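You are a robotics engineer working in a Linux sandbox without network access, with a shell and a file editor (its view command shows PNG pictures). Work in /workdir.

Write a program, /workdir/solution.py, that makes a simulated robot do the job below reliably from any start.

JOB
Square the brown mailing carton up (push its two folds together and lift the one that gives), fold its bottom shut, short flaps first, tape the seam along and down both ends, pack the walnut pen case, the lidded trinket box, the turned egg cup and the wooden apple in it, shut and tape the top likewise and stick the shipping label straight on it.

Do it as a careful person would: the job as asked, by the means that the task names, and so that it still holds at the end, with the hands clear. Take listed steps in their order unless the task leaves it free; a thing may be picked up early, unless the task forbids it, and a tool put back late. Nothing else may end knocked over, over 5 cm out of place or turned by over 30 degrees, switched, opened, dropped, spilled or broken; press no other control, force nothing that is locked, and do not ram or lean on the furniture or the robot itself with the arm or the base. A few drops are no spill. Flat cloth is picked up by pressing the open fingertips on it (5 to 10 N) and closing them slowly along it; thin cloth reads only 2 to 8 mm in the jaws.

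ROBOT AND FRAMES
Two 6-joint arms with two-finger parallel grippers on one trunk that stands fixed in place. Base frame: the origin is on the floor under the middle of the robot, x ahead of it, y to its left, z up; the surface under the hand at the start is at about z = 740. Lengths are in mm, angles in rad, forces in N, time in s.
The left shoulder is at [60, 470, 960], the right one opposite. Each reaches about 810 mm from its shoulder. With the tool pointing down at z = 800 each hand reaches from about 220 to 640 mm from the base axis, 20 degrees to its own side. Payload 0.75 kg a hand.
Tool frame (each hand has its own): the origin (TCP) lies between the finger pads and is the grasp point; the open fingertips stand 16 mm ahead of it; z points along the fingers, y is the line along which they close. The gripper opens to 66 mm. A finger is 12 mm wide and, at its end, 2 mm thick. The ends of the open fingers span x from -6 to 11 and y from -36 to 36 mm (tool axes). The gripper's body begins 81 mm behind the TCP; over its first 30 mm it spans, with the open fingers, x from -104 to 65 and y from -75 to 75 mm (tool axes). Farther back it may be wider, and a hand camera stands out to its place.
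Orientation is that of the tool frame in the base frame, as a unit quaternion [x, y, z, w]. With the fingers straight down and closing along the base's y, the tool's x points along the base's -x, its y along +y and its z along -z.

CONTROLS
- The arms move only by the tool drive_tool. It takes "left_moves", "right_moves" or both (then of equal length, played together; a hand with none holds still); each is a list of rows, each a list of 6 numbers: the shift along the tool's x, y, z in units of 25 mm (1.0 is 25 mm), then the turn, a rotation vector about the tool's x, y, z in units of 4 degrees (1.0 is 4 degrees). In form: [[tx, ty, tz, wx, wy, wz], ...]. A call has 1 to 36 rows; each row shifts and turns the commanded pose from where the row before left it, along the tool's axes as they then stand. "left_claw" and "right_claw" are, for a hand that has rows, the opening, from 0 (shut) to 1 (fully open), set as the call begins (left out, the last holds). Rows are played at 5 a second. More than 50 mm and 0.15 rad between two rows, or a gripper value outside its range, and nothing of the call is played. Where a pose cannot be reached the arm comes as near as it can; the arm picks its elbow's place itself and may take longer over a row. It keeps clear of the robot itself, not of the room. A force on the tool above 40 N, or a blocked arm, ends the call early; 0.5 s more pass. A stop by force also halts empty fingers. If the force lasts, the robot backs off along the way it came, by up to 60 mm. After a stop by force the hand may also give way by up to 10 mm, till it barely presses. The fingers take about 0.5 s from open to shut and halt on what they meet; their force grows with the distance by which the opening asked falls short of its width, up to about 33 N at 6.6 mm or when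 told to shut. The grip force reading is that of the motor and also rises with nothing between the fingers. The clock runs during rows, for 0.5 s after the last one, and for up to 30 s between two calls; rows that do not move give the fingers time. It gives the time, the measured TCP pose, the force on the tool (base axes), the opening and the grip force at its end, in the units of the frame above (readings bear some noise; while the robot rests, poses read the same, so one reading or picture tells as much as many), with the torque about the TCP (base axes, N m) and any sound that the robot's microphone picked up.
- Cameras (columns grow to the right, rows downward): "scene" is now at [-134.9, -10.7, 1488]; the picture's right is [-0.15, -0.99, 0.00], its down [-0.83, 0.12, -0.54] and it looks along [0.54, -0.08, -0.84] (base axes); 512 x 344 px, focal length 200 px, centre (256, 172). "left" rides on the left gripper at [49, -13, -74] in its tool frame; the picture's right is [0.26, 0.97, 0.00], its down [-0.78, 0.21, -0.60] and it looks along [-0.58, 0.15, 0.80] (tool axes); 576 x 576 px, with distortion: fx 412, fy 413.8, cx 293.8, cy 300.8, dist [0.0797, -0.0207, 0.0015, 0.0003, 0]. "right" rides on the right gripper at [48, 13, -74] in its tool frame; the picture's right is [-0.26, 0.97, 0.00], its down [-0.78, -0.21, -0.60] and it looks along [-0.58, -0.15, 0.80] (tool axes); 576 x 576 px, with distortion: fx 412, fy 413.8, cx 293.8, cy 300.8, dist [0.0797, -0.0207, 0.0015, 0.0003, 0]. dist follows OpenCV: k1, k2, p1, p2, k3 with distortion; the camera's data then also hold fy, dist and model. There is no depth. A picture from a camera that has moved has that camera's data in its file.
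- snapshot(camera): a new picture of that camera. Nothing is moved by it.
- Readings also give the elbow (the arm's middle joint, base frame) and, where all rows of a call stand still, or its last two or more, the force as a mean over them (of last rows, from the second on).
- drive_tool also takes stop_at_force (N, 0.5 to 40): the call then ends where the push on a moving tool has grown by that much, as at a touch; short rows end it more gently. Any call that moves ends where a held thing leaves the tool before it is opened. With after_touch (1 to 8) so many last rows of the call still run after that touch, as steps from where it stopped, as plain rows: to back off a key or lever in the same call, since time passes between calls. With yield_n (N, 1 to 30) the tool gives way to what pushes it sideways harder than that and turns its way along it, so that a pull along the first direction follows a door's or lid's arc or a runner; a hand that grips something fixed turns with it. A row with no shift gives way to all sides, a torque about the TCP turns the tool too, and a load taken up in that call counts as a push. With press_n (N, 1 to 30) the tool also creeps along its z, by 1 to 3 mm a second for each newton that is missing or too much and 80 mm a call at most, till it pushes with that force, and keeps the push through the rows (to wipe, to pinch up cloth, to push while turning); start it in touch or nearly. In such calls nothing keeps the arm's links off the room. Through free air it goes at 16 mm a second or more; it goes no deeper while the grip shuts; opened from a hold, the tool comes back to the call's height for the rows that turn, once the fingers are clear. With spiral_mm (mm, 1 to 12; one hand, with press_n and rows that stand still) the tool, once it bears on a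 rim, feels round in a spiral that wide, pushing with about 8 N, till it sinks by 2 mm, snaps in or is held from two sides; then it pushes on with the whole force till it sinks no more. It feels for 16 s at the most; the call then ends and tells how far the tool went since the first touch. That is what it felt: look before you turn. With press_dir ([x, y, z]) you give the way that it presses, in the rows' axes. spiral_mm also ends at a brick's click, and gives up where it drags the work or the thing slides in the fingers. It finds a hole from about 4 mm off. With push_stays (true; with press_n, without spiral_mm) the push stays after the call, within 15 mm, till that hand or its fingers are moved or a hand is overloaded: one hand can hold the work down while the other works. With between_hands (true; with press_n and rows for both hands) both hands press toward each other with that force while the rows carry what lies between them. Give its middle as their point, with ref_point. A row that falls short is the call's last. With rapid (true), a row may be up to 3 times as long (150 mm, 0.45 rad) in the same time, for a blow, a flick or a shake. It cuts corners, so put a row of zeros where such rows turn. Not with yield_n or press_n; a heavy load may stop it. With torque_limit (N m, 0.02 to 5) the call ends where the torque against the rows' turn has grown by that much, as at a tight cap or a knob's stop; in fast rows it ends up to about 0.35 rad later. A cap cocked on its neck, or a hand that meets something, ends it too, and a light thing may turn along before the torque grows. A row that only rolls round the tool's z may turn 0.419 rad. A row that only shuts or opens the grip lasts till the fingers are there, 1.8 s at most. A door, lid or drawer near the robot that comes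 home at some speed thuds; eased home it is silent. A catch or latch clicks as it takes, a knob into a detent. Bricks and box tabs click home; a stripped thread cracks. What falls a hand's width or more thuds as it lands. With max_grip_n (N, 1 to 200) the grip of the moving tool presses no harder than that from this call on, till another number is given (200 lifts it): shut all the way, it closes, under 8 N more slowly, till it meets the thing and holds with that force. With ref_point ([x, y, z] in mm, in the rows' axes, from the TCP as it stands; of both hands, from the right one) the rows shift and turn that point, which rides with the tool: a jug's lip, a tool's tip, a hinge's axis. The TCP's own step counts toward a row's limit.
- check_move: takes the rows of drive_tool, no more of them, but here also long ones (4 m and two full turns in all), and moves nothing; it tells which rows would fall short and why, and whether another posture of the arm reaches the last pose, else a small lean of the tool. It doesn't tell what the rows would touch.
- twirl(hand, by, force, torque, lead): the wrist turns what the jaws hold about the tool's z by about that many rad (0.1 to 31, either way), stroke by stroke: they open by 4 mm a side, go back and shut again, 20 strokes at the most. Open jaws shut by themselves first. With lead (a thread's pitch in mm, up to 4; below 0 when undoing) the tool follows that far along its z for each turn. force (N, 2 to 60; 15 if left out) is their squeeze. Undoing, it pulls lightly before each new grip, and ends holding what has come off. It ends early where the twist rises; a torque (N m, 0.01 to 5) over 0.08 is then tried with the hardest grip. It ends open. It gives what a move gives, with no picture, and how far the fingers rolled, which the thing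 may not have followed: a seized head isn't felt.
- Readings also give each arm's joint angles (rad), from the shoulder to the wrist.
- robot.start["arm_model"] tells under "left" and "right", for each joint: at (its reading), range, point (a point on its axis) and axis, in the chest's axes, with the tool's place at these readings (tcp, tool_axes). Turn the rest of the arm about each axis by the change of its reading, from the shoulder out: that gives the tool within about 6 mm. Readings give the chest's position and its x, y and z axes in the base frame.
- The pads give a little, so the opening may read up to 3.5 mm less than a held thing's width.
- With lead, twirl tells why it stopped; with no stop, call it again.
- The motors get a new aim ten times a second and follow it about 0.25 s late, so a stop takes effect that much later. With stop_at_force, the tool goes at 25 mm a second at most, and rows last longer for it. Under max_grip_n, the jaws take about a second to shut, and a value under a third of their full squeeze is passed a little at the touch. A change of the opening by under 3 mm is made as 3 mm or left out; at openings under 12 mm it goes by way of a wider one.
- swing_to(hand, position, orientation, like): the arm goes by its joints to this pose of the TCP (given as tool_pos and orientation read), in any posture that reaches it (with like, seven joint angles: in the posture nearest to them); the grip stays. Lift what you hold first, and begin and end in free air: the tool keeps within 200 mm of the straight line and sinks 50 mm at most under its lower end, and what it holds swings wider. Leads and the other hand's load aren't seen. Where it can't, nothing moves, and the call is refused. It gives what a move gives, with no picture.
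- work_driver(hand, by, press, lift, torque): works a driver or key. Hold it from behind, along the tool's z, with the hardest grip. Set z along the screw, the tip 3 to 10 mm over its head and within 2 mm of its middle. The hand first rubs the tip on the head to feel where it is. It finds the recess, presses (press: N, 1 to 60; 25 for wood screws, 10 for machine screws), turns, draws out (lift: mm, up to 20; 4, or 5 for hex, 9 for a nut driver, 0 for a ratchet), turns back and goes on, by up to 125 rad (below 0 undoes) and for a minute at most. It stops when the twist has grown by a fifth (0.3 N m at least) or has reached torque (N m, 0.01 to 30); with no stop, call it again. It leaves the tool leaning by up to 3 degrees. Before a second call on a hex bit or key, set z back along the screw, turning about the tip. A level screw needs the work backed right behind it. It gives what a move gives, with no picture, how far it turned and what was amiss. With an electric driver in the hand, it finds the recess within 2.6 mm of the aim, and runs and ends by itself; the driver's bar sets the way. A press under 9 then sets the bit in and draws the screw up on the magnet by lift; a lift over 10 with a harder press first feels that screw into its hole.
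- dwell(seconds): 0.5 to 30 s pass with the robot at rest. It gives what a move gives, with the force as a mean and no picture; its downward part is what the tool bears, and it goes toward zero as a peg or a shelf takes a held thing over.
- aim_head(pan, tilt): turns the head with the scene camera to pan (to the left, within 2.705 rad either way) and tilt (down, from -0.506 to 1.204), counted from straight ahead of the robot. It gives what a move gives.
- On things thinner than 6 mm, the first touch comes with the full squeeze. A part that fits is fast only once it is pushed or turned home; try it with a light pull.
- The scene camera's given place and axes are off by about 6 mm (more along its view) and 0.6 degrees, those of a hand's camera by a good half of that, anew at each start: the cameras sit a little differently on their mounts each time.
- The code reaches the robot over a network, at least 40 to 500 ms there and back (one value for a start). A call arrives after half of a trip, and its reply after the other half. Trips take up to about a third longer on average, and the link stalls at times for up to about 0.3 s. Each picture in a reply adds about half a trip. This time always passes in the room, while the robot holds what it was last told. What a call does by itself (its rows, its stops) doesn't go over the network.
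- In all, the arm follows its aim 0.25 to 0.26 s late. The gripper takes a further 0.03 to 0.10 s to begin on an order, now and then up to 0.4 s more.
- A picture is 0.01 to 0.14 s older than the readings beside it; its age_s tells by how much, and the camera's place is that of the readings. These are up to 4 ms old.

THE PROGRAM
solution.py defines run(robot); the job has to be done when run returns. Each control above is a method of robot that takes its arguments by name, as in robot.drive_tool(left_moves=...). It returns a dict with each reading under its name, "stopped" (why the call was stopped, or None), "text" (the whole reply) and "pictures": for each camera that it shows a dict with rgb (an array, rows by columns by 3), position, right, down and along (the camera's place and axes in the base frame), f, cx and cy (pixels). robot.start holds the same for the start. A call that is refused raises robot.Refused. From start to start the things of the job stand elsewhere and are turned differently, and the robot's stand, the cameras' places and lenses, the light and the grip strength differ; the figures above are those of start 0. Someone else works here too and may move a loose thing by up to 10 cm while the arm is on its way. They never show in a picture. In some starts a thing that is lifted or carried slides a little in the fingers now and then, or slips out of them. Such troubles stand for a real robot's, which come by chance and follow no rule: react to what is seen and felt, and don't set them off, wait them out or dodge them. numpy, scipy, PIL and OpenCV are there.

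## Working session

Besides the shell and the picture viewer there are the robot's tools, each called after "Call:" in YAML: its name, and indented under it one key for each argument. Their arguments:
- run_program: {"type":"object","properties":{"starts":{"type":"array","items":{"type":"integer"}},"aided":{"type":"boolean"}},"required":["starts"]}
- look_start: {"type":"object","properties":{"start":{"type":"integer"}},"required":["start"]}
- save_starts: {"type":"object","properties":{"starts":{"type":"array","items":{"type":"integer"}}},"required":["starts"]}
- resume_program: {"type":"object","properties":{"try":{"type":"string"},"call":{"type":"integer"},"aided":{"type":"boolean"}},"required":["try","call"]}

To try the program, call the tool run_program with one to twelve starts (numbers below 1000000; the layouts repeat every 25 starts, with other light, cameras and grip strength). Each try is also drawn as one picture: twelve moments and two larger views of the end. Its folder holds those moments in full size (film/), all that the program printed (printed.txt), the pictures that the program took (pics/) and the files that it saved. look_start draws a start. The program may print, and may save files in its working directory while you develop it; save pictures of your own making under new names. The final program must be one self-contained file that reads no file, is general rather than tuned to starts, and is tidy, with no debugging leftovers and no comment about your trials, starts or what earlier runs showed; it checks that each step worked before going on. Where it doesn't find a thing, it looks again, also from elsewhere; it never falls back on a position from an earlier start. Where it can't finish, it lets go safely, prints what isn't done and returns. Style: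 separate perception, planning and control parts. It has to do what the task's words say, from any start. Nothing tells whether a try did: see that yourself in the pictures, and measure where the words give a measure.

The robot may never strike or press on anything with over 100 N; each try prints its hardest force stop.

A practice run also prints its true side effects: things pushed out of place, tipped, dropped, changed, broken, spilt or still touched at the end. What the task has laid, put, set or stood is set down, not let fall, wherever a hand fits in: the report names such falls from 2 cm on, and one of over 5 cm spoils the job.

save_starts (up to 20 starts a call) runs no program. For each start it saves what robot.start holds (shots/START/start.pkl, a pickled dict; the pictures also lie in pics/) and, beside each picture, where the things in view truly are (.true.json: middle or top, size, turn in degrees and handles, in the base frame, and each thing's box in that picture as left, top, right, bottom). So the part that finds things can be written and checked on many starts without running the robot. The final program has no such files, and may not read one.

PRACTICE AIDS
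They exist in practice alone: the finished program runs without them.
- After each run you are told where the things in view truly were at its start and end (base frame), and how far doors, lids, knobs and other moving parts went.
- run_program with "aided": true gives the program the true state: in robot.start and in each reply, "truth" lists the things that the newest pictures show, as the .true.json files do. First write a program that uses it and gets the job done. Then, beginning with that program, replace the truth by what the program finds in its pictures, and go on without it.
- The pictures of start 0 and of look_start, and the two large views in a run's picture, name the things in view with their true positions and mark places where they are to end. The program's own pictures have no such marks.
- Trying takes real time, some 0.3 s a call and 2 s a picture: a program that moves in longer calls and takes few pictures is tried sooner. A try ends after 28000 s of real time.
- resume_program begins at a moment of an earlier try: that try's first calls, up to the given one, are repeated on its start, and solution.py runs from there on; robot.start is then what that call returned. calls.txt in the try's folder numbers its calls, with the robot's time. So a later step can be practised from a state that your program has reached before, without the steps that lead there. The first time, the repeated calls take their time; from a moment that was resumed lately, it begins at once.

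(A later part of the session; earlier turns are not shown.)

```bash
cd /workdir && cat src/46_planner.py
```

```text
# ======================================================================================
# Planning: the hands' ways for each part of the job
# ======================================================================================


class Planner:
    """Chooses ways for the two arms among the given blocks. Raises Failed where there is none."""

    def __init__(self, left, right, blocks):
        self.left, self.right, self.blocks = left, right, list(blocks)

    def way(self, what, arms, options, gap, parts=(), carried=(), enough=25.0):
        """The best of options (cost, poses, detail) for one of the arms, clear of parts too."""
        room, options = Room(self.blocks + list(parts)), list(options)
        ways = [best_way(arm, options, gap, room, carried, enough) for arm in arms]
        if not any(ways):
            raise Failed(f"there is no room or reach to {what}")
        return max(filter(None, ways), key=lambda way: min(way.room, enough) - way.cost)

    def viewing(self, arms, target, distance, directions, parts):
        """A pose, if there is one, from which a hand's camera sees target, in one of the directions from it."""
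        ways = []
        for arm in arms:
            options = [(k, [looking(arm, target + distance * unit(direction), target, up, 22 * DEG)], None)
                       for k, direction in enumerate(directions) for up in (Z, X, -X, Y, -Y)
                       if abs(unit(direction) @ up) < 0.95]
            ways.append(best_way(arm, options, FULL_GAP, Room(self.blocks + parts), enough=40))
        return max(filter(None, ways), key=lambda way: min(way.room, 40) - way.cost, default=None)

    # ---- the carton

    def sliding(self, start, goal, lean=FLAT_LEAN):
        """The open fingertips that press the carton flat and take it from start to goal: on its middle, or to
        turn it, on its end."""
        x, across = (75 + SHORT * np.cos(lean), X) if start.apart(goal)[1] > DEG else (SHORT / 2, Y)
        spots = [tip_at(np.array([x, 0, 11]), axes(-Z, sign * across)) for sign in SIGNS]
        options = [(0, [(start @ spot).backed(55 + SHORT * np.sin(lean)), start @ spot, goal @ spot], None) for spot in spots]
        return self.way("slide the carton", [self.right, self.left], options, FULL_GAP)

    def squaring(self, place, lean=2):
        """The ways of the hand that stops the left fold and of the one that lifts the right, from lean
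        on. They cost the more, the longer the lever is on which the soft first joint has to push."""
        stop = [stop_pose(place, lean, 18, 70), stop_pose(place, lean), stop_pose(place, 90), stop_pose(place, 90).backed(170)]
        first = fold_pose(place, lean).shifted(8 * place.R[:, 0])
        lift = ([first.shifted(70 * Z), first] + [fold_pose(place, each) for each in (25, 50, 78) if each > lean]
                + [fold_pose(place, 78, 5), fold_pose(place, 90, 35)] + [overfold_pose(place, each) for each in (90, 115, 145)])
        ways = []
        for what, arm, poses, gap in (("stop the left fold", self.left, stop, 0),
                                      ("lift the right fold", self.right, lift, FULL_GAP)):
            lever = abs((poses[1].p - arm.shoulder) @ place.R[:, 1])
            ways.append(self.way(what, [arm], [(0.4 * max(lever - 375, 0), poses, None)], gap))
        return ways

    def standing_up(self, carton):
        """A pinch of the lying carton's upper wall that stands it at the place of work."""
        goal = carton.placed(work_place(carton)).resting()
        path, options = carry_path(carton, goal, [45, 45, 45, 42, 38, 32, 26, 20, 16]), []
        for sign in SIGNS:
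            grip = carton.placed(Pose()).hinge(2) @ Pose([0, 0, -3], axes(-Z, sign * X))
            poses = (drawn_back(carton.pose @ grip, ((105, 36), (50, 27), (25, 16)), -carton.pose.R[:, 0])
                     + [pose @ grip for pose in path]
                     + drawn_back(goal.pose @ grip, ((50, 10), (105, 25)), goal.pose.R[:, 0]))
            options.append((0, poses, goal))
        return self.way("stand the carton up", [self.right], options, 56)

    def tipping(self, carton):
        """The two hands' ways that clasp the carton's ends and lay it on its side. Their detail is
        the outward direction of the wall at each pose."""
        path, ways = carry_path(carton, carton.placed(TIPPED).resting(), [22] * 9), []
        for arm, end in ((self.left, -1), (self.right, 1)):
            options = []
            for roll, first, last in itertools.product(range(0, 360, 30), *[(0, -14, 14)] * 2):
                tilts = np.interp(np.arange(len(path)), [1, len(path) - 2], [first, last]) * DEG
                toward = rx(roll * DEG) @ Y
                poses = [pose @ tip_at(np.array([end * END, -24, 26]),
                                       axes(np.sin(tilt) * toward - end * np.cos(tilt) * X, toward),
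                                       x=3.8 + 4.6 * np.clip(tilt / 0.1, -1, 1))
                         for pose, tilt in zip(path, tilts)]
                options.append((0.1 * abs(first - last), [poses[0].backed(25)] + poses + [poses[-1].backed(25)],
                                [end * pose.R[:, 0] for pose in path]))
            ways.append(self.way("tip the carton over", [arm], options, 36))
        return ways

    def spreading(self, carton):
        """The ways that push both long flaps out from inside, opposite each other."""
        pairs = []
        for along in (55, 65, 45, 35):
            ways = []
            for arm, k, sign in ((self.left, 2, 1), (self.right, 0, -1)):
                poses = [flap_spread(carton, k, angle, sign * along)
                         for angle in np.linspace(carton.flaps[0, k] / DEG + 14, -120, 10)]
                ways.append(best_way(arm, [(0.4 * abs(along - 55), [poses[0].shifted(45 * Z)] + poses, None)], 0,
                                     Room(self.blocks + carton.blocks(without=[k]))))
            pairs += [ways] * all(ways)
        if not pairs:
            raise Failed("there is no room or reach to spread the flaps")
        return max(pairs, key=lambda ways: min(min(way.room, 20) - way.cost for way in ways))

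    def raising(self, carton):
        """The pinches that bring the spread long flaps upright again."""
        ways = []
        for arm, k in ((self.left, 2), (self.right, 0)):
            options = []
            for sign, side in itertools.product(SIGNS, (30, 15, 45)):
                poses = [flap_pinch(carton, k, angle, (50, FLAP - 24), side, sign)
                         for angle in np.linspace(carton.flaps[0, k] / DEG, 10, 9)]
                options.append((0.3 * abs(side - 30), [poses[0].backed(50)] + poses, None))
            ways.append(self.way("raise the flaps", [arm], options, 26, carton.blocks(without=[k])))
        return ways

    def folding_short(self, carton):
        """The strokes that fold both short flaps: the left with shut fingers, the right with one
        of its open ones, so that it ends as a wedge between the flaps. They are offset so as to
        push the tube square."""
        angles, parts = (-25, -10, 10, 30, 50, 70, 92), carton.blocks(without=[1, 3])
        shut, spread, offset = [], [], np.clip(1.2 * (90 - carton.lean / DEG), -6, 6)
        for sign, most in itertools.product(SIGNS, (80, 70, 60)):
            stages = zip(angles, (51, 51, 51, 51, 48, 45, 42), np.minimum((80, 80, 75, 58, 46, 42, 42), most))
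            shut.append((0.5 * (80 - most), flap_stroke(carton, 3, offset + 22, stages, sign * X), None))
            stages = zip(angles, (51, 51, 51, 51, 56, 61, 63), np.minimum((80, 80, 72, 55, 36, 16, 0), most))
            spread.append((0.5 * (80 - most), flap_stroke(carton, 1, offset - 22, stages, sign * X, sign * 34), None))
        parts = [part for part in parts if part.size[0] > SHORT + 10]
        return (self.way("fold the near short flap", [self.left], shut, 0, parts),
                self.way("fold the far short flap", [self.right], spread, FULL_GAP, parts))

    def pinching_long(self, carton):
        """The left hand's pinch on the end of its long flap, which folds that over the short ones."""
        options = []
        for side, sign in itertools.product((90, 80, 70, 60), SIGNS):
            spot = ry(side * DEG) @ [0, 0, -26] + [LONG / 2 - 2.5, 0, FLAP - 14 * (side / 90) ** 2]
            poses = [flap_pinch(carton, 2, angle, spot[::2], side, sign)
                     for angle in [*np.linspace(carton.flaps[0, 2] / DEG, 62, 9), 40]]
            options.append((0.15 * abs(90 - side), [poses[0].backed(45)] + poses + [poses[-1].backed(45)], None))
        return self.way("pinch the long flap", [self.left], options, 24)

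    def pushing_long(self, carton, along, gap):
        """The right hand's stroke that folds the other long flap, at that place along it."""
        angles, options = np.linspace(min(carton.flaps[0, 0] / DEG, 30) - 16, 92, 9), []
        for most, sign in itertools.product((36, 28, 20), SIGNS):
            stages = zip(angles, np.linspace(56, 52, 9), np.clip(85 - angles, 6, most))
            options.append((0.8 * (36 - most), flap_stroke(carton, 0, along, stages, sign * Y), None))
        return self.way("fold the long flap", [self.right], options, gap)

    def holding_shut(self, carton):
        """The left hand's stroke that presses its long flap down with one finger, and ends with the other
        finger across the seam."""
        options = [(0.3 * (45 - most), [
            tips_on_flap(carton, 2, angle, (72, 53), carton.pose.R @ rx(-min(90 - angle, most) * DEG) @ ry(-15 * DEG) @ axes(-Z, -X), y=18)
            for angle in range(0, 91, 15)], None) for most in (45, 35, 25)]
        return self.way("hold the flaps down", [self.left], options, 34)

    def holding_aside(self, carton):
        """The left hand's way down on its long flap, out of the gun's path."""
        pose = tip_at(carton.pose([-60, 58, LID]), carton.pose.R @ rx(-35 * DEG) @ axes(-Z, -Y), x=-0.8)
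        return self.way("hold the carton", [self.left], [(0, [pose.shifted(25 * Z), pose], None)], 40)

    # ---- tape and label

    def taking_gun(self, pose, grip=GUN_GRIP):
        """The way that lifts the gun. Its detail is the gun's pose once the fingers have shut,
        which turns it a little where the wrist can't roll to suit it."""
        options = []
        for swerve, pull, twist in itertools.product((0, 30, 60, 90), (0, 30, 60), (0, 4, -4, 8, -8, 12, -12)):
            held = pose.turned(Z * twist * DEG, pose(grip.p))
            poses = [(held @ grip).backed(110)] + [each @ grip for each in gun_lift(held, pull, swerve)]
            options.append((0.1 * (pull + swerve) + abs(twist), poses, held))
        return self.way("take the tape gun", [self.right], options, 50, enough=15)

    def taping(self, carton, grip=GUN_GRIP):
        """The gun's way over the carton. Its detail is the handle's rise on the far wall and on the near
        one, and the grip to reckon with: a twist of the gun may be left as it is, wholly or in part.
        The more squarely the handle points at a wall, the harder the fingers can press the roller on."""
        out, options = END + ROLLER_RADIUS, []
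        for far, near, share in itertools.product((160, 148, 138), (12, 20, 26, 31, 36), (0, 0.3, 0.6)):
            R = grip.toward(GUN_GRIP, share).R
            reckoned = Pose(ROLLER - R @ grip.inverse()(ROLLER), R)
            stages = [(out + 15, 8, 110), (out, 2, far), (out, 25, far), (out, 50, 120), (90, 76, 92), (85, 64, 70), (85, 64, 50),
                      (-90, 64, 50), (-out, 40, near), (-out, 2, near), (-out, 2, 62), (-out - 50, 14, 62)]
            if roller_pose(carton, *stages[1])(ROLL)[2] > TABLE + ROLL_RADIUS:
                cost = 1.2 * (near - 12) + 0.5 * (160 - far) + 2 * reckoned.apart(grip)[1] / DEG + share
                options.append((cost, [roller_pose(carton, *stage) @ reckoned for stage in stages], (far, near, reckoned)))
        return self.way("tape the seam", [self.right], sorted(options, key=lambda option: option[0]), GUN.width,
                        carried=GUN.blocks_at(grip.inverse()), enough=12)

    def labelling(self, pose, carton):
        """The ways that take the label and bring it down, and that of the hand that presses it.
        Their detail is the label's pose on the carton."""
        plans = []
        for (arm, other), sign, side in itertools.product(((self.left, self.right), (self.right, self.left)),
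                                                          SIGNS, sorted(range(-75, 76, 15), key=abs)):
            pinch = label_pinch(pose, side, sign)
            takes = [(0.2 * (70 - back), [pinch.backed(back), pinch, pinch.shifted(pose.R @ [-8, 0, 20]),
                                          pinch.shifted(100 * Z).backed(back - 20)], None) for back in (70, 40)]
            take = best_way(arm, takes, 30, Room(self.blocks + carton.blocks()), enough=15)
            for heading, flap in itertools.product((0, np.pi), SIGNS) if take else ():
                goal = carton.pose @ Pose([0, 33 * flap, LID], rz(heading))
                descent = label_descent(goal, side, sign)
                lay = best_way(arm, [(0, [descent[0].shifted(25 * Z)] + descent + [descent[-1].backed(90)], goal)],
                               8, Room(self.blocks))
                presses = [(0, [goal @ tip_at(np.array([x, 0, z]), ry(15 * DEG) @ axes(-Z, turned * X))
                                for x, z in ((38, 30), (38, 0), (-40, 0))], goal) for turned in SIGNS]
                press = best_way(other, presses, 30, Room(self.blocks))
                if lay and press and ball_gap(lay.balls[-2], press.balls[1]) > 5:
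                    ways = take, lay, press
                    merit = sum(min(way.room, 15) - way.cost - 4 * (way.start[4] < 0) for way in ways)
                    plans.append((merit - 0.15 * abs(side) + flap, ways))
        if not plans:
            raise Failed("there is no room or reach to move the label")
        return max(plans, key=lambda plan: plan[0])[1]

    # ---- the items

    def takes(self, thing, pose, room, tilts):
        """(the tool's pose on the item, way) for the ways to take it, cheapest first. A way's detail
        is the item's pose."""
        for (cost, grip), arm in itertools.product(grips(thing, tilts), (self.right, self.left)):
            options = ((cost, [(each @ grip).backed(105), each @ grip, (each @ grip).shifted(45 * Z)], each)
                       for each in alike(pose, thing.symmetry) if arm.may_reach(pose.p))
            take = best_way(arm, options, min(thing.width + 18, FULL_GAP), room, enough=12)
            if take:
                yield grip, take

    def putting(self, arm, thing, grip, goals, parts, rise=20):
        """The way that sets an item, held by grip, at the best of goals (cost, pose), or None."""
        options = ((cost, [(each @ grip).shifted(35 * Z).backed(rise), (each @ grip).shifted(35 * Z),
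                           each @ grip, (each @ grip).backed(rise + 45)], each)
                   for cost, goal in goals if arm.may_reach(goal.p) for each in alike(goal, thing.symmetry))
        return best_way(arm, options, thing.width + 8, Room(self.blocks + parts), enough=12)

    def moving(self, thing, pose, goals, parts, tilts, rise=20):
        """The ways that take an item at pose and set it at the best of goals (cost, pose), or None."""
        best, top = None, -np.inf
        for grip, take in self.takes(thing, pose, Room(self.blocks + parts), tilts) if goals else ():
            if 24 - take.cost - goals[0][0] <= top:
                break
            put = self.putting(take.arm, thing, grip, goals, parts, rise)
            if put and put.start[4] * take.start[4] > 0:
                score = min(take.room, 12) + min(put.room, 12) - take.cost - put.cost
                if score > top:
                    best, top = (take, put), score
        return best

    def raking(self, thing, pose, parts):
        """A list with the way, if there is one, of shut fingers that hook behind one end of a long item
        and swing it nearer. Its detail holds the item's poses on the way."""

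        def remote(pose):    # how far the wrist has to go to grip it
            return min(np.linalg.norm(pose(170 * end * X) - self.right.shoulder) for end in SIGNS)

        room, options = Room(self.blocks + parts), []
        for each, end, angle in itertools.product(alike(pose, np.pi), SIGNS, (55, 40, 25)):
            track = [each.turned(-end * a * DEG * Z, each(-60 * end * X)) for a in np.linspace(0, angle, 5)]
            gain = remote(each) - remote(track[-1])
            if gain > angle and room.clearance(dots(np.concatenate([on(thing.skin) for on in track[1:]]))) > 4:
                for tilt, skew, sign in itertools.product((15, 25, 35, 45, 52), (0, 25, -25), SIGNS):
                    hook = edge_at(np.array([52 * end, 20, 26]), rz(skew * DEG) @ rx(tilt * DEG) @ axes(-Z, sign * Y), 16, -sign)
                    behind = hook.shifted(8 * Y)
                    poses = [(each @ behind).shifted(55 * Z), each @ behind, *[on @ hook for on in track[1:]],
                             (track[-1] @ behind).shifted(55 * Z)]
                    options.append((0.5 * tilt + 0.1 * abs(skew) - 0.1 * gain, poses, track))
        return list(filter(None, [best_way(self.right, options, 0, room, enough=15)]))

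    def packs_from(self, name, pose, rakes=1):
        """Whether an item at pose can be packed once the carton stands open, or at least be moved by the right hand."""
        thing, carton = THINGS[name], open_carton().folded(1.2 * SPREAD)
        parts = carton.blocks()
        return (any(take.arm is self.right and take.room > 8
                    for _, take in self.takes(thing, pose, Room(self.blocks + parts), ALL_GRIPS))
                or bool(self.moving(thing, pose, slot(carton, name), parts, UPRIGHT_GRIPS, 100))
                or any(way.room > 8 and self.packs_from(name, way.detail[-1], 0)
                       for way in (self.raking(thing, pose, parts) if thing.symmetry and rakes else ())))


# ======================================================================================
# Planning: the use of the table
# ======================================================================================


def later_ways(planner):
    """The ways and the carton's blocks for all that is done to it once it stands."""
    open_down, open_up = Carton(WORK).resting(), open_carton()
    tipped = open_down.folded(90).placed(TIPPED).resting()
    ways = [*planner.tipping(open_down.folded(90)), planner.standing_up(tipped.over()),
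            *planner.spreading(open_up), *planner.raising(open_up.folded(SPREAD)),
            *planner.folding_short(open_up), planner.pinching_long(open_up), planner.taping(open_up)]
    under_flaps = block([-END - 15, -SHORT - 15, 0], [END + 15, SHORT + 15, HEIGHT]).placed(PACKING)
    return ways, open_down.blocks() + tipped.blocks() + [under_flaps]


def early_ways(planner, places):
    """The same for sliding the flat carton through places, squaring it at the last and standing it up."""
    place = places[-1]
    slid = place @ Pose([-30, 0, 0])
    ways = [*planner.squaring(place), planner.standing_up(lying_carton(slid, SQUARE))]
    cartons = [lying_carton(each, lean * DEG) for each, lean in ((place, 45), (place, 90), (slid, 115), (slid, 145))]
    for start, goal in zip(places, places[1:]):
        ways.append(planner.sliding(start, goal))
        cartons += [lying_carton(start.toward(goal, share), FLAT_LEAN) for share in (0.35, 0.7, 1)]
    return ways, [part for carton in cartons for part in carton.blocks()]


def slidings(start):
    """(cost, places) for the ways to shift and turn the flat carton, cheapest first."""
    plans, askew = [], [wrap(yaw * DEG - start.yaw) for yaw in (-87, -80)]
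    for by in {0.0} | {np.clip(by, -most * DEG, most * DEG) for by in askew for most in (10, 20, 40) if abs(by) > 6 * DEG}:
        turning = (6 + 0.1 * abs(by) / DEG) * bool(by)
        plans.append((turning, [start] + [swung(start, by)] * bool(by)))
        for x, y in itertools.product(range(366, 427, 12), range(-215, -105, 15)):
            place = on_table(x, y, start.yaw + by)
            cost = turning + 6 + 0.03 * (start.apart(place)[0] + np.hypot(x - 400, y + 165))
            plans += [(cost, [start, *between, place]) for between in ([[swung(start, by)], [swung(place, -by)]] if by else [[]])]
    return sorted(plans, key=lambda plan: plan[0])


def swept_room(ways, blocks):
    """The room that ways and blocks take up as low down as things stand."""
    balls = np.concatenate([each for way in ways for each in way.balls])
    return Room(blocks, balls[balls[:, 2] - balls[:, 3] < TABLE + 90])


def intrudes(room, name, pose, margin=12.0):
    return room.clearance(dots(pose(THINGS[name].skin))) < margin


def plan_workplace(left, right, fixtures, table, things, start):
    """Where the flat carton, now at start, is best squared up: the places that it is to be slid to,
    the room that is needed for the job then, and the things that stand in it."""
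    bare = Planner(left, right, fixtures + blocks_of(things, ITEMS))
    stuck = ["label"] + [name for name in ITEMS
                         if not any(bare.takes(THINGS[name], things[name], Room(bare.blocks), ALL_GRIPS))]
    best, least = None, np.inf
    for fixed, extra in ((stuck + ["tape gun"], 0), (stuck, 30)):
        planner = Planner(left, right, fixtures + blocks_of({name: things[name] for name in fixed}))
        later = None
        for cost, places in slidings(start):
            if extra + cost >= least:
                break
            try:
                ways, blocks = early_ways(planner, places)
                later = later or later_ways(planner)
            except Failed:
                continue
            if not any(intrudes(Room(blocks), name, things[name], 6) for name in fixed):
                room = swept_room(ways + later[0], blocks + later[1])
                loose = [name for name in things if name not in fixed and intrudes(room, name, things[name])]
                cost += (extra + 3 * len(loose) + 2 * max(0, 15 - min(way.room for way in ways[:2]))
                         + sum(way.cost for way in ways))
                rooms = [room, Room(planner.blocks + lying_carton(start, FLAT_LEAN).blocks())]
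                if cost < least and ("tape gun" not in loose or free_spots("tape gun", things["tape gun"], table, rooms, 1)):
                    best, least = (places[1:], room, loose), cost
    if best is None:
        raise Failed("there is no place to square the carton up")
    return best


def free_spots(name, pose, table, rooms, count):
    """(cost, pose) for the best places on the table, clear of rooms, where a thing that is now at
    pose could stand. Cheap are those that the right arm, which packs, reaches with ease."""
    thing, shoulder, spots = THINGS[name], Arm("right").shoulder, []
    for x, y in itertools.product(range(240, 660, 20), range(-800, 400, 15)):
        outward = np.array([x, y]) - shoulder[:2]
        cost = np.clip(0.08 * (np.linalg.norm(outward) - 520), 0, 12) + 0.006 * np.hypot(x - pose.p[0], y - pose.p[1])
        yaws = {"pen case": np.arctan2(*outward[::-1]) + np.array([0, 0.5, -0.5, SQUARE]),
                "tape gun": pose.yaw + np.array([0, 0.2, -0.2, -0.4] if outward[1] < 150 else [])}
        spots += [(cost + k, on_table(x, y, yaw)) for k, yaw in enumerate(yaws.get(name, [pose.yaw]))]
    rim = cv2.convexHull(np.float32(thing.skin[thing.skin[:, 2] < 1, :2]))[:, 0]
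    free = ((cost, spot) for cost, spot in sorted(spots, key=lambda each: each[0])
            if all(cv2.pointPolygonTest(table, tuple(spot([*xy, 0])[:2]), True) > 8 for xy in 0.72 * rim)
            and not any(intrudes(room, name, spot, 18) for room in rooms))
    return list(itertools.islice(free, count))
```

```bash
cd /workdir && cat src/50_control.py src/60_cell.py
```

```text
# ======================================================================================
# Control
# ======================================================================================

MOST_GIVE = 6.6 * DEG    # with a joint much farther from its command, the robot takes the arm for blocked


class Hand:
    """What one arm has been told, and what it has read."""

    def __init__(self, name):
        self.name, self.arm = name, Arm(name)
        self.motor = self.read = self.force = self.gap = None
        self.sent = None             # the commanded pose, as the robot counts it
        self.goal = None             # the joint angles wanted, as motor readings
        self.sense = np.zeros(6)     # the way each joint moved last
        self.trim = np.zeros(6)      # correction learnt at the present goal
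        self.bias = np.zeros(6)      # the part of such corrections that holds everywhere
        self.push = np.zeros(3)      # force that the tool is to exert
        self.point = np.zeros(3)     # where on the tool it does so
        self.load = None             # weight (N) of what it carries, and its place on the tool
        self.held = None             # the name of the thing that it holds, and its pose on the tool

    @property
    def q(self):
        return self.goal + self.arm.offsets

    @property
    def aim(self):
        return self.arm.tool(self.q)

    @property
    def pose(self):
        return self.arm.tool(self.motor + self.arm.offsets)

    @property
    def carried(self):
        return THINGS[self.held[0]].blocks_at(self.held[1]) if self.held else []

    def balls(self, carried=()):
        return arm_balls(self.arm, self.motor + self.arm.offsets, hand_balls(self.gap, carried))

    def restart(self):
        """Takes the measured pose for the commanded one, as the robot does after a stop."""
        self.sent, self.goal = self.read, self.motor.copy()
        self.sense, self.trim, self.push = np.zeros(6), self.bias, np.zeros(3)

    @property
    def lag(self):
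        return self.aim(self.point) - self.pose(self.point)

    def retreat(self, by, rise=0):
        """The pose that far back along the fingers and higher by rise, or as nearly so as the arm reaches."""
        poses = (self.aim.backed(back * by).shifted(up * by * Z)
                 for back, up in ((1, rise / by), (1, 0), (0.7, 0), (0.4, 0.4), (0, 0.7), (0.4, 0), (0, 0.3)))
        return next((pose for pose in poses if self.arm.spare(self.arm.joints(pose, self.q)) > 0), self.aim)

    def lean_in(self, sideways, upright, press=None):
        """Adds the push that makes up for the tool's lag, up to the given forces. Along press,
        if that is given, the push is just that."""
        free = np.eye(3) if press is None else np.eye(3) - np.outer(unit(press), unit(press))
        values, ways = np.linalg.eigh(self.arm.stiffness(self.q, self.aim(self.point)))
        stiffness = ways * np.minimum(values, 0.8) @ ways.T
        push = free @ (self.push + 0.8 * stiffness @ free @ self.lag)
        push[:2] *= min(1, sideways / (np.linalg.norm(push[:2]) + 1e-9))
        push[2] = np.clip(push[2], -upright, upright)
        self.push = push if press is None else push + press

    def row(self, q, push=None):
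        """The row that leads to true joint angles q, ahead of friction, push and load."""
        goal = q - self.arm.offsets
        step = goal - self.goal
        self.sense = np.clip(self.sense + step / (0.15 * DEG), -1, 1)
        self.trim = self.bias + (self.trim - self.bias) * np.exp(-np.abs(step) / (6 * DEG))
        self.goal, tool = goal, self.arm.tool(q)
        if push is not None:
            self.push = np.array(push, float)
        torques = self.arm.torques(q, self.push, tool(self.point))
        if self.load is not None:
            torques += self.arm.torques(q, Z * self.load[0], tool(self.load[1]))
        ahead, give = self.trim - self.arm.friction_lag(q, self.sense), torques / JOINT_STIFFNESS
        share = np.min((MOST_GIVE - ahead * np.sign(give)) / np.maximum(np.abs(give), 1e-6))
        command = goal + ahead + min(share, 1) * give
        target = self.arm.tool(np.clip(command, *(JOINT_RANGE + [0.01, -0.01]).T))
        distance, angle = self.sent.apart(target)
        target = self.sent.toward(target, min(1, 49 / max(distance, 1e-6), 0.147 / max(angle, 1e-6)))
        change, self.sent = self.sent.inverse() @ target, target
        return [*map(float, change.p / 25), *map(float, turn_vector(change.R) / (4 * DEG))]


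class Body:
    """Moves the arms along true poses. Raises Failed where the robot stops them."""

    def __init__(self, robot):
        self.robot, self.sounds = robot, ""
        self.hands = {name: Hand(name) for name in HANDS}
        self.left, self.right = self.hands["left"], self.hands["right"]
        self.take(robot.start)
        for hand in self.hands.values():
            hand.restart()

    def take(self, reply):
        self.reply = reply
        self.sounds += reply.get("heard") or ""
        for name, hand in self.hands.items():
            hand.read = Pose(reply[f"{name}_tool_pos"],
                             Rotation.from_quat(reply[f"{name}_orientation"]).as_matrix())
            rough = np.delete(np.array(reply[f"{name}_joint angles"], float), 2)
            fine = hand.arm.joints(hand.read, rough)
            agree = fine is not None and np.max(np.abs(fine - rough)) < 0.008
            hand.motor = fine if agree else rough
            hand.force = np.array(reply[f"{name}_force"], float)
            hand.gap = reply[f"{name}_finger_gap"]

    def follow(self, paths, claws=None, pushes=None, **options):
        """Plays joint paths ({hand: one set of angles a row}) together. pushes gives, for a
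        hand, the force to exert at each row."""
        count = max(len(path) for path in paths.values())
        for first in range(0, count, 36):
            call = dict(options)
            for hand, path in paths.items():
                force = (pushes or {}).get(hand, [None])
                call[f"{hand.name}_moves"] = [
                    hand.row(path[min(k, len(path) - 1)], force[min(k, len(force) - 1)])
                    for k in range(first, min(first + 36, count))]
                if claws and hand in claws:
                    call[f"{hand.name}_claw"] = float(np.clip(claws[hand] / FULL_GAP, 0, 1))
            self.take(self.robot.drive_tool(**call))
            if self.reply["stopped"] or "out of reach" in self.reply["text"]:
                for hand in paths:
                    hand.restart()
                raise Failed(f"a move was stopped ({self.reply['stopped'] or 'out of reach'})")

    def travel(self, hand, corners, speed=170.0, gap=None):
        """Goes through sets of joint angles. Rows can't lead through a straight wrist, so that
        stretch is made by the joints."""
        legs = [[corners[0]]]
        for a, b in zip(corners, corners[1:]):
            if a[4] * b[4] < 0:
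                before, after = np.clip((a[4] + np.sign(a[4]) * np.array([-0.2, 0.2])) / (a[4] - b[4]), 0, 1)
                legs[-1].append(a + (b - a) * before)
                legs.append([a + (b - a) * after])
            legs[-1].append(b)
        for leg in legs:
            if leg is not legs[0]:
                self.swing(hand, leg[0])
            self.follow({hand: joint_path(hand.arm, leg, speed)}, None if gap is None else {hand: gap})

    def swing(self, hand, q):
        goal = q - hand.arm.offsets
        target = hand.arm.tool(goal)
        self.take(self.robot.swing_to(
            hand=hand.name, position=target.p.tolist(), like=np.insert(goal, 2, 0.0).tolist(),
            orientation=Rotation.from_matrix(target.R).as_quat().tolist()))
        sense = np.sign(goal - hand.goal)
        hand.restart()
        if self.reply["stopped"] or np.max(np.abs(hand.motor - goal)) > 0.2:
            raise Failed(f"the {hand.name} arm did not swing through")
        hand.sent, hand.goal, hand.sense = target, goal, sense

    def move(self, goals, speed=120.0, pushes=None, rows=1, **options):
        """Moves hands straight to poses ({hand: pose, or a list of poses}), together."""
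        ways = {hand: [hand.aim] + (way if isinstance(way, list) else [way])
                for hand, way in goals.items()}
        paths = straight_paths({hand: (hand.arm, hand.q, way) for hand, way in ways.items()}, speed, rows)
        ramps = {hand: np.linspace(hand.push, force, len(paths[hand]) + 1)[1:]
                 for hand, force in (pushes or {}).items()}
        self.follow(paths, pushes=ramps, **options)

    def press(self, pushes, rows=3):
        """Changes the forces that hands exert ({hand: force}) where they stand."""
        self.move({hand: hand.aim for hand in pushes}, pushes=pushes, rows=rows)

    def bear_down(self, hand, force):
        """Presses down with a hand that nearly touches, till it reads that much more force."""
        free = hand.force[2]
        for _ in range(7):
            missing = force - (hand.force[2] - free)
            if missing < 0.25 * force:
                return
            self.press({hand: hand.push - missing * Z})
        raise Failed("the fingers find nothing to press on")

    def trace(self, goals, step=9.0, most=(12, 12), extra=1, gaps=None, press=None, astray=np.inf):
        """As move, but step by step, pushing as hard as it takes to stay on the way, within
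        most (sideways and upright, N), and with the force press if that is given. extra more
        steps are spent at the end. gaps gives a hand's openings along the way. It gives up where
        a hand lags by more than astray."""
        ways = {hand: (hand.arm, hand.q, [hand.aim] + (way if isinstance(way, list) else [way]))
                for hand, way in goals.items()}
        paths = straight_paths(ways, step / (2 * ROW_TIME), spin=0.06)
        count = len(next(iter(paths.values())))
        for k in range(0, count + 2 * extra, 2):
            for hand in goals:
                hand.lean_in(*most, press)
            claws = {hand: np.interp((k + 2) / count, np.linspace(0, 1, len(each)), each)
                     for hand, each in (gaps or {}).items()}
            self.follow({hand: path[k:k + 2] or path[-1:] for hand, path in paths.items()}, claws)
            if any(np.linalg.norm(hand.lag * [0.6, 0.6, 1]) > astray for hand in goals):
                raise Failed("a hand is held up")

    def settle(self, *hands, within=1.2):
        """Corrects the command until the free-moving hands read where they should be."""
        for _ in range(4):
            off = [hand for hand in hands if np.any(np.array(hand.pose.apart(hand.aim))
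                                                    > [within, 0.6 * within * DEG])]
            if not off:
                break
            for hand in off:
                miss = hand.goal - hand.motor
                clear = np.abs(miss) > 0.08 * DEG
                gain = np.where(miss * hand.sense < 0, 0.4, 0.8) * clear    # less where a joint turns back
                hand.sense = np.where(clear, np.sign(miss), hand.sense)
                hand.trim = np.clip(hand.trim + gain * miss, -3 * DEG, 3 * DEG)
            self.follow({hand: [hand.q] for hand in off})
        for hand in hands:
            hand.bias = np.clip(0.8 * hand.bias + 0.2 * hand.trim, -1.5 * DEG, 1.5 * DEG)

    def claw(self, gap, *hands):
        self.follow({hand: [hand.q] * 4 for hand in hands}, dict.fromkeys(hands, gap))

    def wait(self, seconds):
        self.take(self.robot.dwell(seconds=seconds))

    def aim_head(self, pan, tilt):
        self.take(self.robot.aim_head(pan=pan, tilt=tilt))


class Eyes:
    """Takes pictures, corrected for what is known of each camera, with the robot masked out."""

    def __init__(self, body):
        self.body, self.gains, self.head_error = body, {}, Pose()

    def view(self, hand=None):
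        """A view from a hand's camera, or from the head's."""
        name = hand.name if hand else "scene"
        picture = self.body.robot.snapshot(camera=name)["pictures"][name]
        view = View(picture, hand and hand.name, hand and hand.motor.copy(), self.gains.get(name, 1.0))
        if hand:
            motor = hand.arm.joints(view.pose @ CAMERA_MOUNT[name].inverse(), hand.motor)
            if motor is not None and np.max(np.abs(motor - hand.motor)) < 0.03:
                view.motor = motor
            view.pose = camera_pose(hand.arm, view.motor)
            view.hide_fingers(view.pose @ hand.arm.mount.inverse(), hand.gap)
        else:
            view.pose = view.pose @ self.head_error
        for other in self.body.hands.values():
            if other is not hand:
                view.hide(other.balls())
        return view


# ======================================================================================
# The job: keeping track of the scene and getting about in it
# ======================================================================================


class Cell:
    """The robot, and what it knows of the table and the things on it."""

    def __init__(self, robot):
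        self.body = Body(robot)
        self.eyes = Eyes(self.body)
        self.left, self.right = self.body.left, self.body.right
        self.fixtures, self.table, self.gun_home = STAND + [UNSEEN], None, None
        self.things, self.packed, self.carton = {}, {}, None     # packed: poses in the carton's frame

    def planner(self, without=()):
        return Planner(self.left.arm, self.right.arm, self.fixtures + blocks_of(self.things, without))

    def carton_blocks(self, carton=None):
        """The carton's blocks, and those of what is in it."""
        carton = carton or self.carton
        if carton is None:
            return []
        return carton.blocks() + [part.placed(carton.pose) for part in blocks_of(self.packed)]

    # ---- getting about

    def other(self, hand):
        return self.left if hand is self.right else self.right

    def go(self, hand, q, gap=None):
        """Takes a hand to joint angles q, clear of everything, and opens it to gap."""
        room = Room([TABLE_TOP] + self.fixtures + blocks_of(self.things) + self.carton_blocks(),
                    self.other(hand).balls(self.other(hand).carried))
        balls = hand_balls(hand.gap if gap is None else gap, hand.carried)
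        self.body.travel(hand, plan_route(hand.arm, balls, hand.q, q, room, hand.held), gap=gap)

    def begin(self, way):
        """Takes a hand to the start of its way, and returns that hand."""
        hand = self.body.hands[way.arm.name]
        self.go(hand, way.start, None if hand.held else way.gap)
        self.body.settle(hand, within=3)
        return hand

    def alone(self, way):
        """As begin, with the other hand out of the way."""
        self.park(self.other(self.body.hands[way.arm.name]))
        return self.begin(way)

    def free_hands(self):
        return [hand for hand in (self.left, self.right) if not hand.held and not hand.push.any()]

    def parked(self):
        return [hand for hand in (self.left, self.right) if np.abs(hand.q - PARKED[hand.name]).max() < 0.2]

    def park(self, *hands):
        """Takes the given hands, or both, out of the way, unless they hold or press something."""
        for hand in hands or (self.left, self.right):
            if hand in self.free_hands() and hand not in self.parked():
                self.go(hand, PARKED[hand.name])
                if hand.gap < 45:
                    self.body.claw(FULL_GAP, hand)

    # ---- seeing

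    def calibrate(self):
        """Finds the flat carton and measures the cameras and the arms against it."""
        body, eyes, arms = self.body, self.eyes, {name: hand.arm for name, hand in self.body.hands.items()}
        body.follow({hand: joint_path(hand.arm, [hand.q, PARKED[name]]) for name, hand in body.hands.items()},
                    dict.fromkeys(body.hands.values(), FULL_GAP))
        for pan, tilt in ((-0.25, 0.9), (-0.6, 0.9), (0.2, 0.9)):
            body.aim_head(pan, tilt)
            flat = find_on_table(eyes.view(), {"card": list(FLAT_BOXES)}, np.pi, facing=-SQUARE)
            if flat:
                break
        else:
            raise Failed("the flat carton isn't to be seen")
        outlines, fingertips = [], []
        for name, hand in body.hands.items():
            views, hand.arm.errors = [], np.zeros(12)
            for q in in_turn(hand.q, calibration_postures(hand.arm, flat(FLAT_MIDDLE))):
                self.go(hand, q)
                views.append(eyes.view(hand))
            self.park(hand)
            eyes.gains[name] = colour_gains(views, flat)
            for view in views:
                view.balance(eyes.gains[name])
            outlines += filter(None, [lock_on(view, flat(FLAT_BOXES)) for view in views])
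            fingertips.append(Fingertips(views))
        if min(sum(outline.view.hand == name for outline in outlines) for name in HANDS) < 4:
            raise Failed("the hands' cameras don't show the flat carton well")
        flat, misses = calibrate(arms, outlines, fingertips, flat)
        if max(misses[:len(outlines)]) > 2.5:
            raise Failed("the pictures of the flat carton don't agree")
        body.aim_head(-0.25, 0.9)
        eyes.head_error = Pose()
        head = eyes.view()
        eyes.gains["scene"] = colour_gains([head], flat)
        head.balance(eyes.gains["scene"])
        eyes.head_error = head_error(head, flat)
        self.carton, self.table = lying_carton(flat, FLAT_LEAN), find_table(head)

    def solids(self, without=()):
        """What may hide a thing or be taken for it: the carton and the other things."""
        carton = [] if self.carton is None or "carton" in without else list(self.carton.boxes())
        held = {hand.held[0]: hand.pose @ hand.held[1] for hand in (self.left, self.right) if hand.held}
        return carton + [points for name, pose in {**self.things, **held}.items() if name not in without
                         for solids in placed_looks(THINGS[name].looks, pose).values() for points in solids]

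    def sight(self, name, view, anywhere=False):
        """Notes where the view shows a thing, near its known place or anywhere. False if nowhere."""
        thing = THINGS[name]
        pose = find_on_table(view, thing.looks, thing.symmetry, None if anywhere else self.things[name],
                             self.solids([name]))
        if pose:
            self.things[name] = pose
        return bool(pose)

    def look_at(self, hands, target, distance, directions):
        """A view of target from the camera of one of the hands, or None if none gets there."""
        way = self.planner().viewing([hand.arm for hand in hands], target, distance, directions, self.carton_blocks())
        return way and self.eyes.view(self.alone(way))

    def seek(self, names):
        """Finds things with the head's camera, and failing that with those of the hands."""
        head = self.eyes.view()
        missing = [name for name in list(names) if not (name in self.things and self.sight(name, head))]
        if missing:
            self.park()
            head = self.eyes.view()
            missing = [name for name in missing if not self.sight(name, head, True)]
        known = [self.things[name].p + step for name in missing if name in self.things
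                 for step in 90 * np.array([0 * X, Y, -Y, -X, X])]
        for spot in known + [on_table(x, y).p for x in (600, 440, 300) for y in (100, -80, -260, -440, -620)]:
            if missing and cv2.pointPolygonTest(self.table, tuple(spot[:2]), True) > -60:
                directions = [Z + 0.3 * unit((spot - self.carton.pose.p) * [1, 1, 0]), Z, Z - 0.4 * X, Z - X]
                view = self.look_at(self.free_hands(), spot, 380, directions)
                missing = [name for name in missing if not (view and self.sight(name, view, True))]
        if missing:
            raise Failed(f"the {missing[0]} isn't to be seen")

    def approach(self, name, plan):
        """Takes a hand to the start of the first of the ways that plan() gives for a thing, and
        plans anew by what its camera shows there, or on the way. Returns the hand and the ways, or None."""
        sure = False
        for _ in range(5):
            ways = plan()
            if not ways:
                return None
            first, before = ways[0], self.things[name]
            if not (sure or faces(first, before(THINGS[name].skin))):
                directions = [Z + k * unit(first.arm.shoulder - before.p) for k in (0.5, 1, 2, 4)]
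                first = self.planner().viewing([first.arm], before.p, 270, directions, self.carton_blocks()) or first
            hand = self.alone(first)
            if sure:
                return hand, ways
            sure = self.sight(name, self.eyes.view(hand)) and self.things[name].apart(before)[0] < 18
            if not sure:
                self.park(hand)
                self.seek([name])
        raise Failed(f"the {name} isn't where it seems to be")

    def has_slid(self, hand, by):
        """Whether what a hand holds is seen to have shifted by that much anywhere; that is noted."""
        name, before = hand.held
        views = [self.eyes.view(each) for each in (None, self.other(hand))]
        now = fit_held(views, THINGS[name].looks, hand.pose, before, self.solids([name])) or before
        slid = np.abs(now(THINGS[name].skin) - before(THINGS[name].skin)).max() > by
        if slid:
            hand.held = name, now
        return slid

    def track(self, *hands, flaps=(), slack=16.0, shapes=()):
        """Notes where the head, the parked hands and the given ones see the carton, and the angles of the given
        flaps. It is looked for within slack of where it should be, then farther off and in other shapes."""
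        views = [self.eyes.view(hand) for hand in (None, *hands, *self.parked())]
        others = self.solids(["carton"])
        carton = fit_carton(views, self.carton, others, flaps, slack)
        if carton is None:
            guess = find_carton(views[0], [self.carton, *shapes], others)
            carton = guess and fit_carton(views, guess, others, flaps, slack)
        if carton is None:
            raise Failed("the carton isn't as it should be")
        self.carton = carton
        return carton
```

```bash
cd /workdir && cat src/62_handling.py src/70_job.py
```

```text
# ======================================================================================
# The job: handling the loose things
# ======================================================================================


def grip_on(cell, hand, name, pose):
    """Shuts a hand on a thing that stands at pose, and checks by the fingers' gap that it has it."""
    cell.body.claw(0, hand)
    if not -7 < hand.gap - THINGS[name].width < 4:
        raise Failed(f"the fingers missed the {name}")
    hand.held = (name, hand.aim.inverse() @ pose)
    del cell.things[name]


def let_go(cell, hand, gap, pose):
    """Opens a hand, which leaves the thing that it held at pose."""
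    name = hand.held[0]
    if hand.gap < THINGS[name].width - 12:
        raise Failed(f"the {name} has slipped out")
    cell.body.claw(gap, hand)
    hand.held = hand.load = None
    cell.things[name] = pose


def item_ways(cell, name, goals, tilts, rise=20, without=()):
    carton = cell.carton
    if carton.flaps[0, 0] < -45 * DEG:    # spread flaps give way
        carton = carton.folded(1.2 * SPREAD)
    return cell.planner([name, *without]).moving(THINGS[name], cell.things[name], goals,
                                                 cell.carton_blocks(carton), tilts, rise)


def move_item(cell, name, goals, tilts, rise=20):
    """Sets an item at the best of goals(), which gives (cost, pose) pairs, and returns its pose
    there. None if no hand can do that."""
    body, ready = cell.body, cell.approach(name, lambda: item_ways(cell, name, goals(), tilts, rise))
    if not ready:
        return None
    hand, (take, put) = ready
    body.move({hand: take[1].backed(45)})
    body.settle(hand)
    body.move({hand: take[1]}, 50)
    body.settle(hand)
    grip_on(cell, hand, name, take.detail)
    body.move({hand: take[2]}, 80)
    put_down(cell, put)
    return put.detail


def put_down(cell, way):
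    body, hand = cell.body, cell.begin(way)
    body.move({hand: way[1]}, 80)
    body.settle(hand)
    body.move({hand: way[2].shifted(0.5 * Z)}, 30)
    let_go(cell, hand, way.gap, way.detail)
    body.move({hand: way[3]}, 80)


def rake(cell, name):
    """Swings an item that is too far to be gripped nearer."""
    body = cell.body
    ready = cell.approach(name, lambda: cell.planner([name]).raking(THINGS[name], cell.things[name], cell.carton_blocks()))
    if not ready:
        return
    hand, (way,) = ready
    body.move({hand: way[1]}, 50)
    body.settle(hand)
    body.trace({hand: way[2:-1]}, 14, (6, 8))
    cell.things[name] = way.detail[-1]
    body.move({hand: way[-1]}, 60, pushes={hand: 0 * Z})


def take_gun(cell):
    """Lifts the tape gun with the right hand, and returns the pose in which it lay."""
    body, hand = cell.body, cell.right
    _, (way,) = cell.approach("tape gun", lambda: [cell.planner(["tape gun"]).taking_gun(cell.things["tape gun"])])
    pose = cell.things["tape gun"]
    body.move({hand: way[1].backed(35)})
    body.settle(hand)
    body.move({hand: way[1]}, 40)
    body.settle(hand)
    grip_on(cell, hand, "tape gun", way.detail)
    hand.load = (5.0, hand.held[1]([25, 0, 29]))
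    body.move({hand: way[2:]}, 60)
    return pose


def lay_gun(cell, pose):
    body, hand = cell.body, cell.right
    for look in (True, False):
        way = cell.planner().taking_gun(pose, hand.held[1].inverse())
        cell.go(hand, hand.arm.joints(way[-1], way.start))
        body.settle(hand)
        if not (look and cell.has_slid(hand, 8)):
            break
    body.move({hand: way[-2:1:-1]}, 60)
    hand.load = (2.0, hand.load[1])
    body.move({hand: way[1]}, 40)
    hand.load = None
    body.press({hand: 0 * Z}, 2)
    let_go(cell, hand, way.gap, way.detail)
    body.move({hand: way[0]})


def release(cell, hand):
    """Frees a hand from whatever it was doing: it sets down what it holds, opens and draws back."""
    body = cell.body
    hand.point = np.zeros(3)
    if hand in cell.parked():
        return
    body.press({hand: 0 * Z}, 2)
    if hand.held and hand.gap < THINGS[hand.held[0]].width - 12:
        name, held = hand.held
        cell.things[name] = on_table(*(hand.pose @ held).p[:2], (hand.pose @ held).yaw)
        hand.held = hand.load = None
    if not hand.held:
        body.claw(max(hand.gap, 24) if hand.gap > 0.5 else 0, hand)
        body.move({hand: hand.retreat(60, 25)}, 60)
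    elif hand.held[0] == "tape gun":
        lay_gun(cell, cell.gun_home)
    else:
        name, held = hand.held
        spots = spots_for(cell, name, now=hand.aim @ held)
        way = cell.planner().putting(hand.arm, THINGS[name], held.inverse(), spots, cell.carton_blocks())
        if not way:
            raise Failed(f"there is no place to set the {name} down")
        put_down(cell, way)


def gun_room(cell):
    """The room that it takes to lift the gun where it lies."""
    way = cell.planner(["tape gun", *ITEMS]).taking_gun(cell.things["tape gun"])
    return swept_room([way], [part for pose in way[1:] for part in GUN.blocks_at(pose @ GUN_GRIP.inverse())])


def spots_for(cell, name, keep_free=None, count=400, now=None):
    """Free places for a thing that stands on the table, or else is at the pose now."""
    rooms = [Room(blocks_of(cell.things, [name]) + cell.carton_blocks() + cell.fixtures), keep_free,
             name in ITEMS and gun_room(cell)]
    return free_spots(name, now or cell.things[name], cell.table, list(filter(None, rooms)), count)


def good_spots(cell, name, keep_free):
    """The free places from which an item can be packed later on."""
    planner = cell.planner(ITEMS)
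    return [(cost, spot) for cost, spot in spots_for(cell, name, keep_free, 30) if planner.packs_from(name, spot, 0)]


def put_aside(cell, name, keep_free):
    """Moves a thing out of the room that is to be kept free. False if that can't be done now."""
    if name in ITEMS:
        return any(move_item(cell, name, lambda: spots(cell, name, keep_free), ALL_GRIPS) for spots in (good_spots, spots_for))
    for _, spot in spots_for(cell, name, keep_free):
        try:
            cell.planner([name]).taking_gun(spot)
        except Failed:
            continue
        take_gun(cell)
        lay_gun(cell, spot)
        return True
    return False


def clear(cell, keep_free, names):
    """Puts the named things aside, and with them the items that hem them in."""
    names = sorted(names, key=lambda name: -np.ptp(THINGS[name].skin[:, 0]))    # the big ones first
    hemming = [name for name in ITEMS if name in cell.things and name not in names
               and any(cell.things[name].apart(cell.things[other])[0] < 120 for other in names)]
    while names:
        moved = next((name for name in names + hemming if put_aside(cell, name, keep_free)), None)
        if moved is None:
            raise Failed(f"there is no way to put the {names[0]} aside")
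        (names if moved in names else hemming).remove(moved)


def fetch(cell, name, goals, tilts, rise=20):
    """As move_item, but if need be the item is first brought to a handier place, and other items
    are cleared out of its way."""
    thing, shoulder = THINGS[name], cell.right.arm.shoulder

    def handier():
        now = cell.things[name].p
        return [(cost, spot) for cost, spot in spots_for(cell, name) if np.linalg.norm(spot.p - now) > 30
                and np.linalg.norm(spot.p - shoulder) < max(np.linalg.norm(now - shoulder) - 25, 560)]

    for _ in range(6):
        cell.park()
        cell.track()
        cell.seek([each for each in ITEMS if each in cell.things])
        pose = move_item(cell, name, goals, tilts, rise)
        if pose:
            return pose
        if move_item(cell, name, handier, ALL_GRIPS):
            continue
        ways, passed = item_ways(cell, name, handier(), ALL_GRIPS, without=ITEMS), [cell.things[name]]
        if not ways and thing.symmetry:
            ways = cell.planner(ITEMS).raking(thing, cell.things[name], cell.carton_blocks())
            passed = ways and ways[0].detail
        if not ways:
            return None
        keep_free = swept_room(ways[:1], [part for each in passed for part in thing.blocks_at(each)])
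        others = [each for each in ITEMS if each in cell.things and each != name
                  and intrudes(keep_free, each, cell.things[each])]
        if others:
            clear(cell, keep_free, others)
        elif thing.symmetry:
            rake(cell, name)
    return None


def pack(cell, name):
    """Puts an item in its place in the carton."""
    if not fetch(cell, name, lambda: slot(cell.carton, name), UPRIGHT_GRIPS, 100):
        raise Failed(f"the {name} can't be brought to the carton")
    cell.packed[name] = cell.carton.pose.inverse() @ cell.things.pop(name)


# ======================================================================================
# The job: its steps
# ======================================================================================


class Job:
    def __init__(self, robot):
        self.cell = Cell(robot)

    def steps(self):
        cell = self.cell
        return [("look round", self.look_round),
                ("make room", self.make_room),
                ("square the carton up", self.square_up),
                ("stand it bottom up", lambda: stand_up(cell)),
                ("fold the bottom shut", lambda: fold_flaps(cell)),
                ("tape the bottom", self.tape),
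                ("tip the carton over", lambda: tip_over(cell)),
                ("stand it upright", lambda: stand_up(cell)),
                ("spread the flaps", lambda: spread_flaps(cell)),
                *[(f"pack the {name}", lambda name=name: pack(cell, name)) for name in ITEMS],
                ("raise the flaps", lambda: raise_flaps(cell)),
                ("fold the top shut", lambda: fold_flaps(cell)),
                ("tape the top", lambda: self.tape(cell.gun_home)),
                ("stick the label on", lambda: stick_label(cell))]

    def look_round(self):
        cell = self.cell
        cell.calibrate()
        cell.seek(THINGS)
        cell.fixtures, cell.gun_home = STAND + [backdrop(cell.things)], cell.things["tape gun"]

    def make_room(self):
        """Puts aside what stands in the way, slides the carton to where both hands reach it, and
        fetches the items that would be out of reach behind it."""
        cell, unfetched = self.cell, list(ITEMS)
        for _ in range(8):
            track_lean(cell)
            cell.seek(THINGS)
            places, room, loose = plan_workplace(cell.left.arm, cell.right.arm, cell.fixtures, cell.table, cell.things,
                                                 cell.carton.place)
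            loose += [name for name in ITEMS if name not in loose and intrudes(gun_room(cell), name, cell.things[name])]
            clear(cell, room, loose)
            for place in places:
                slide(cell, place)
            if not places and not loose:
                far = [name for name in unfetched if not cell.planner(ITEMS).packs_from(name, cell.things[name])]
                if not far:
                    return
                unfetched.remove(far[0])
                fetch(cell, far[0], lambda: good_spots(cell, far[0], room), ALL_GRIPS)
        raise Failed("the table doesn't come clear")

    def square_up(self):
        """Opens the flat carton out and folds it so far over that it springs back to square."""
        cell = self.cell
        lean, fold_to = track_lean(cell), 142
        for _ in range(3):
            if lean < 85:
                if lean < 50 and not self.attempt("reach the folds", lambda: cell.planner().squaring(cell.carton.place, lean)):
                    self.make_room()
                open_out(cell)
                overfold(cell, fold_to)
                lean = track_lean(cell)
                fold_to = min(fold_to + (91 - lean) * (lean > 60), 158)
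        if abs(lean - 90) > 10:
            raise Failed("the carton doesn't come square")

    def tape(self, home=None):
        cell = self.cell
        hold_shut(cell)
        cell.seek(["tape gun"])
        pose = take_gun(cell)
        whole = TapeRun(cell).lay()
        cell.park(cell.left)
        lay_gun(cell, home or pose)
        if not whole:
            raise Failed("the tape has torn")
        check_tape(cell)

    def recover(self):
        """Lets go of everything and takes the hands out of the way, as far as that can be done."""
        cell = self.cell
        for hand in (cell.right, cell.left):
            for act in (lambda: release(cell, hand), lambda: cell.park(hand), lambda: cell.body.swing(hand, hand.q)):
                for _ in range(2):
                    if self.attempt("let go", act):
                        break

    def attempt(self, what, act):
        try:
            act()
            return True
        except (Failed, self.cell.body.robot.Refused) as trouble:
            print(f"Trouble with the step '{what}': {trouble}.")
            return False

    def do(self, what, step):
        """Tries a step up to four times. False if it can't be done."""
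        for _ in range(4):
            if self.attempt(what, step):
                return True
            self.recover()
        return False


def run(robot):
    job = Job(robot)
    steps = job.steps()
    for index, (what, step) in enumerate(steps):
        if not job.do(what, step):
            print("Not done: " + ", ".join(what for what, _ in steps[index:]) + ".")
            return
    print("The carton is packed, taped and labelled.")
```

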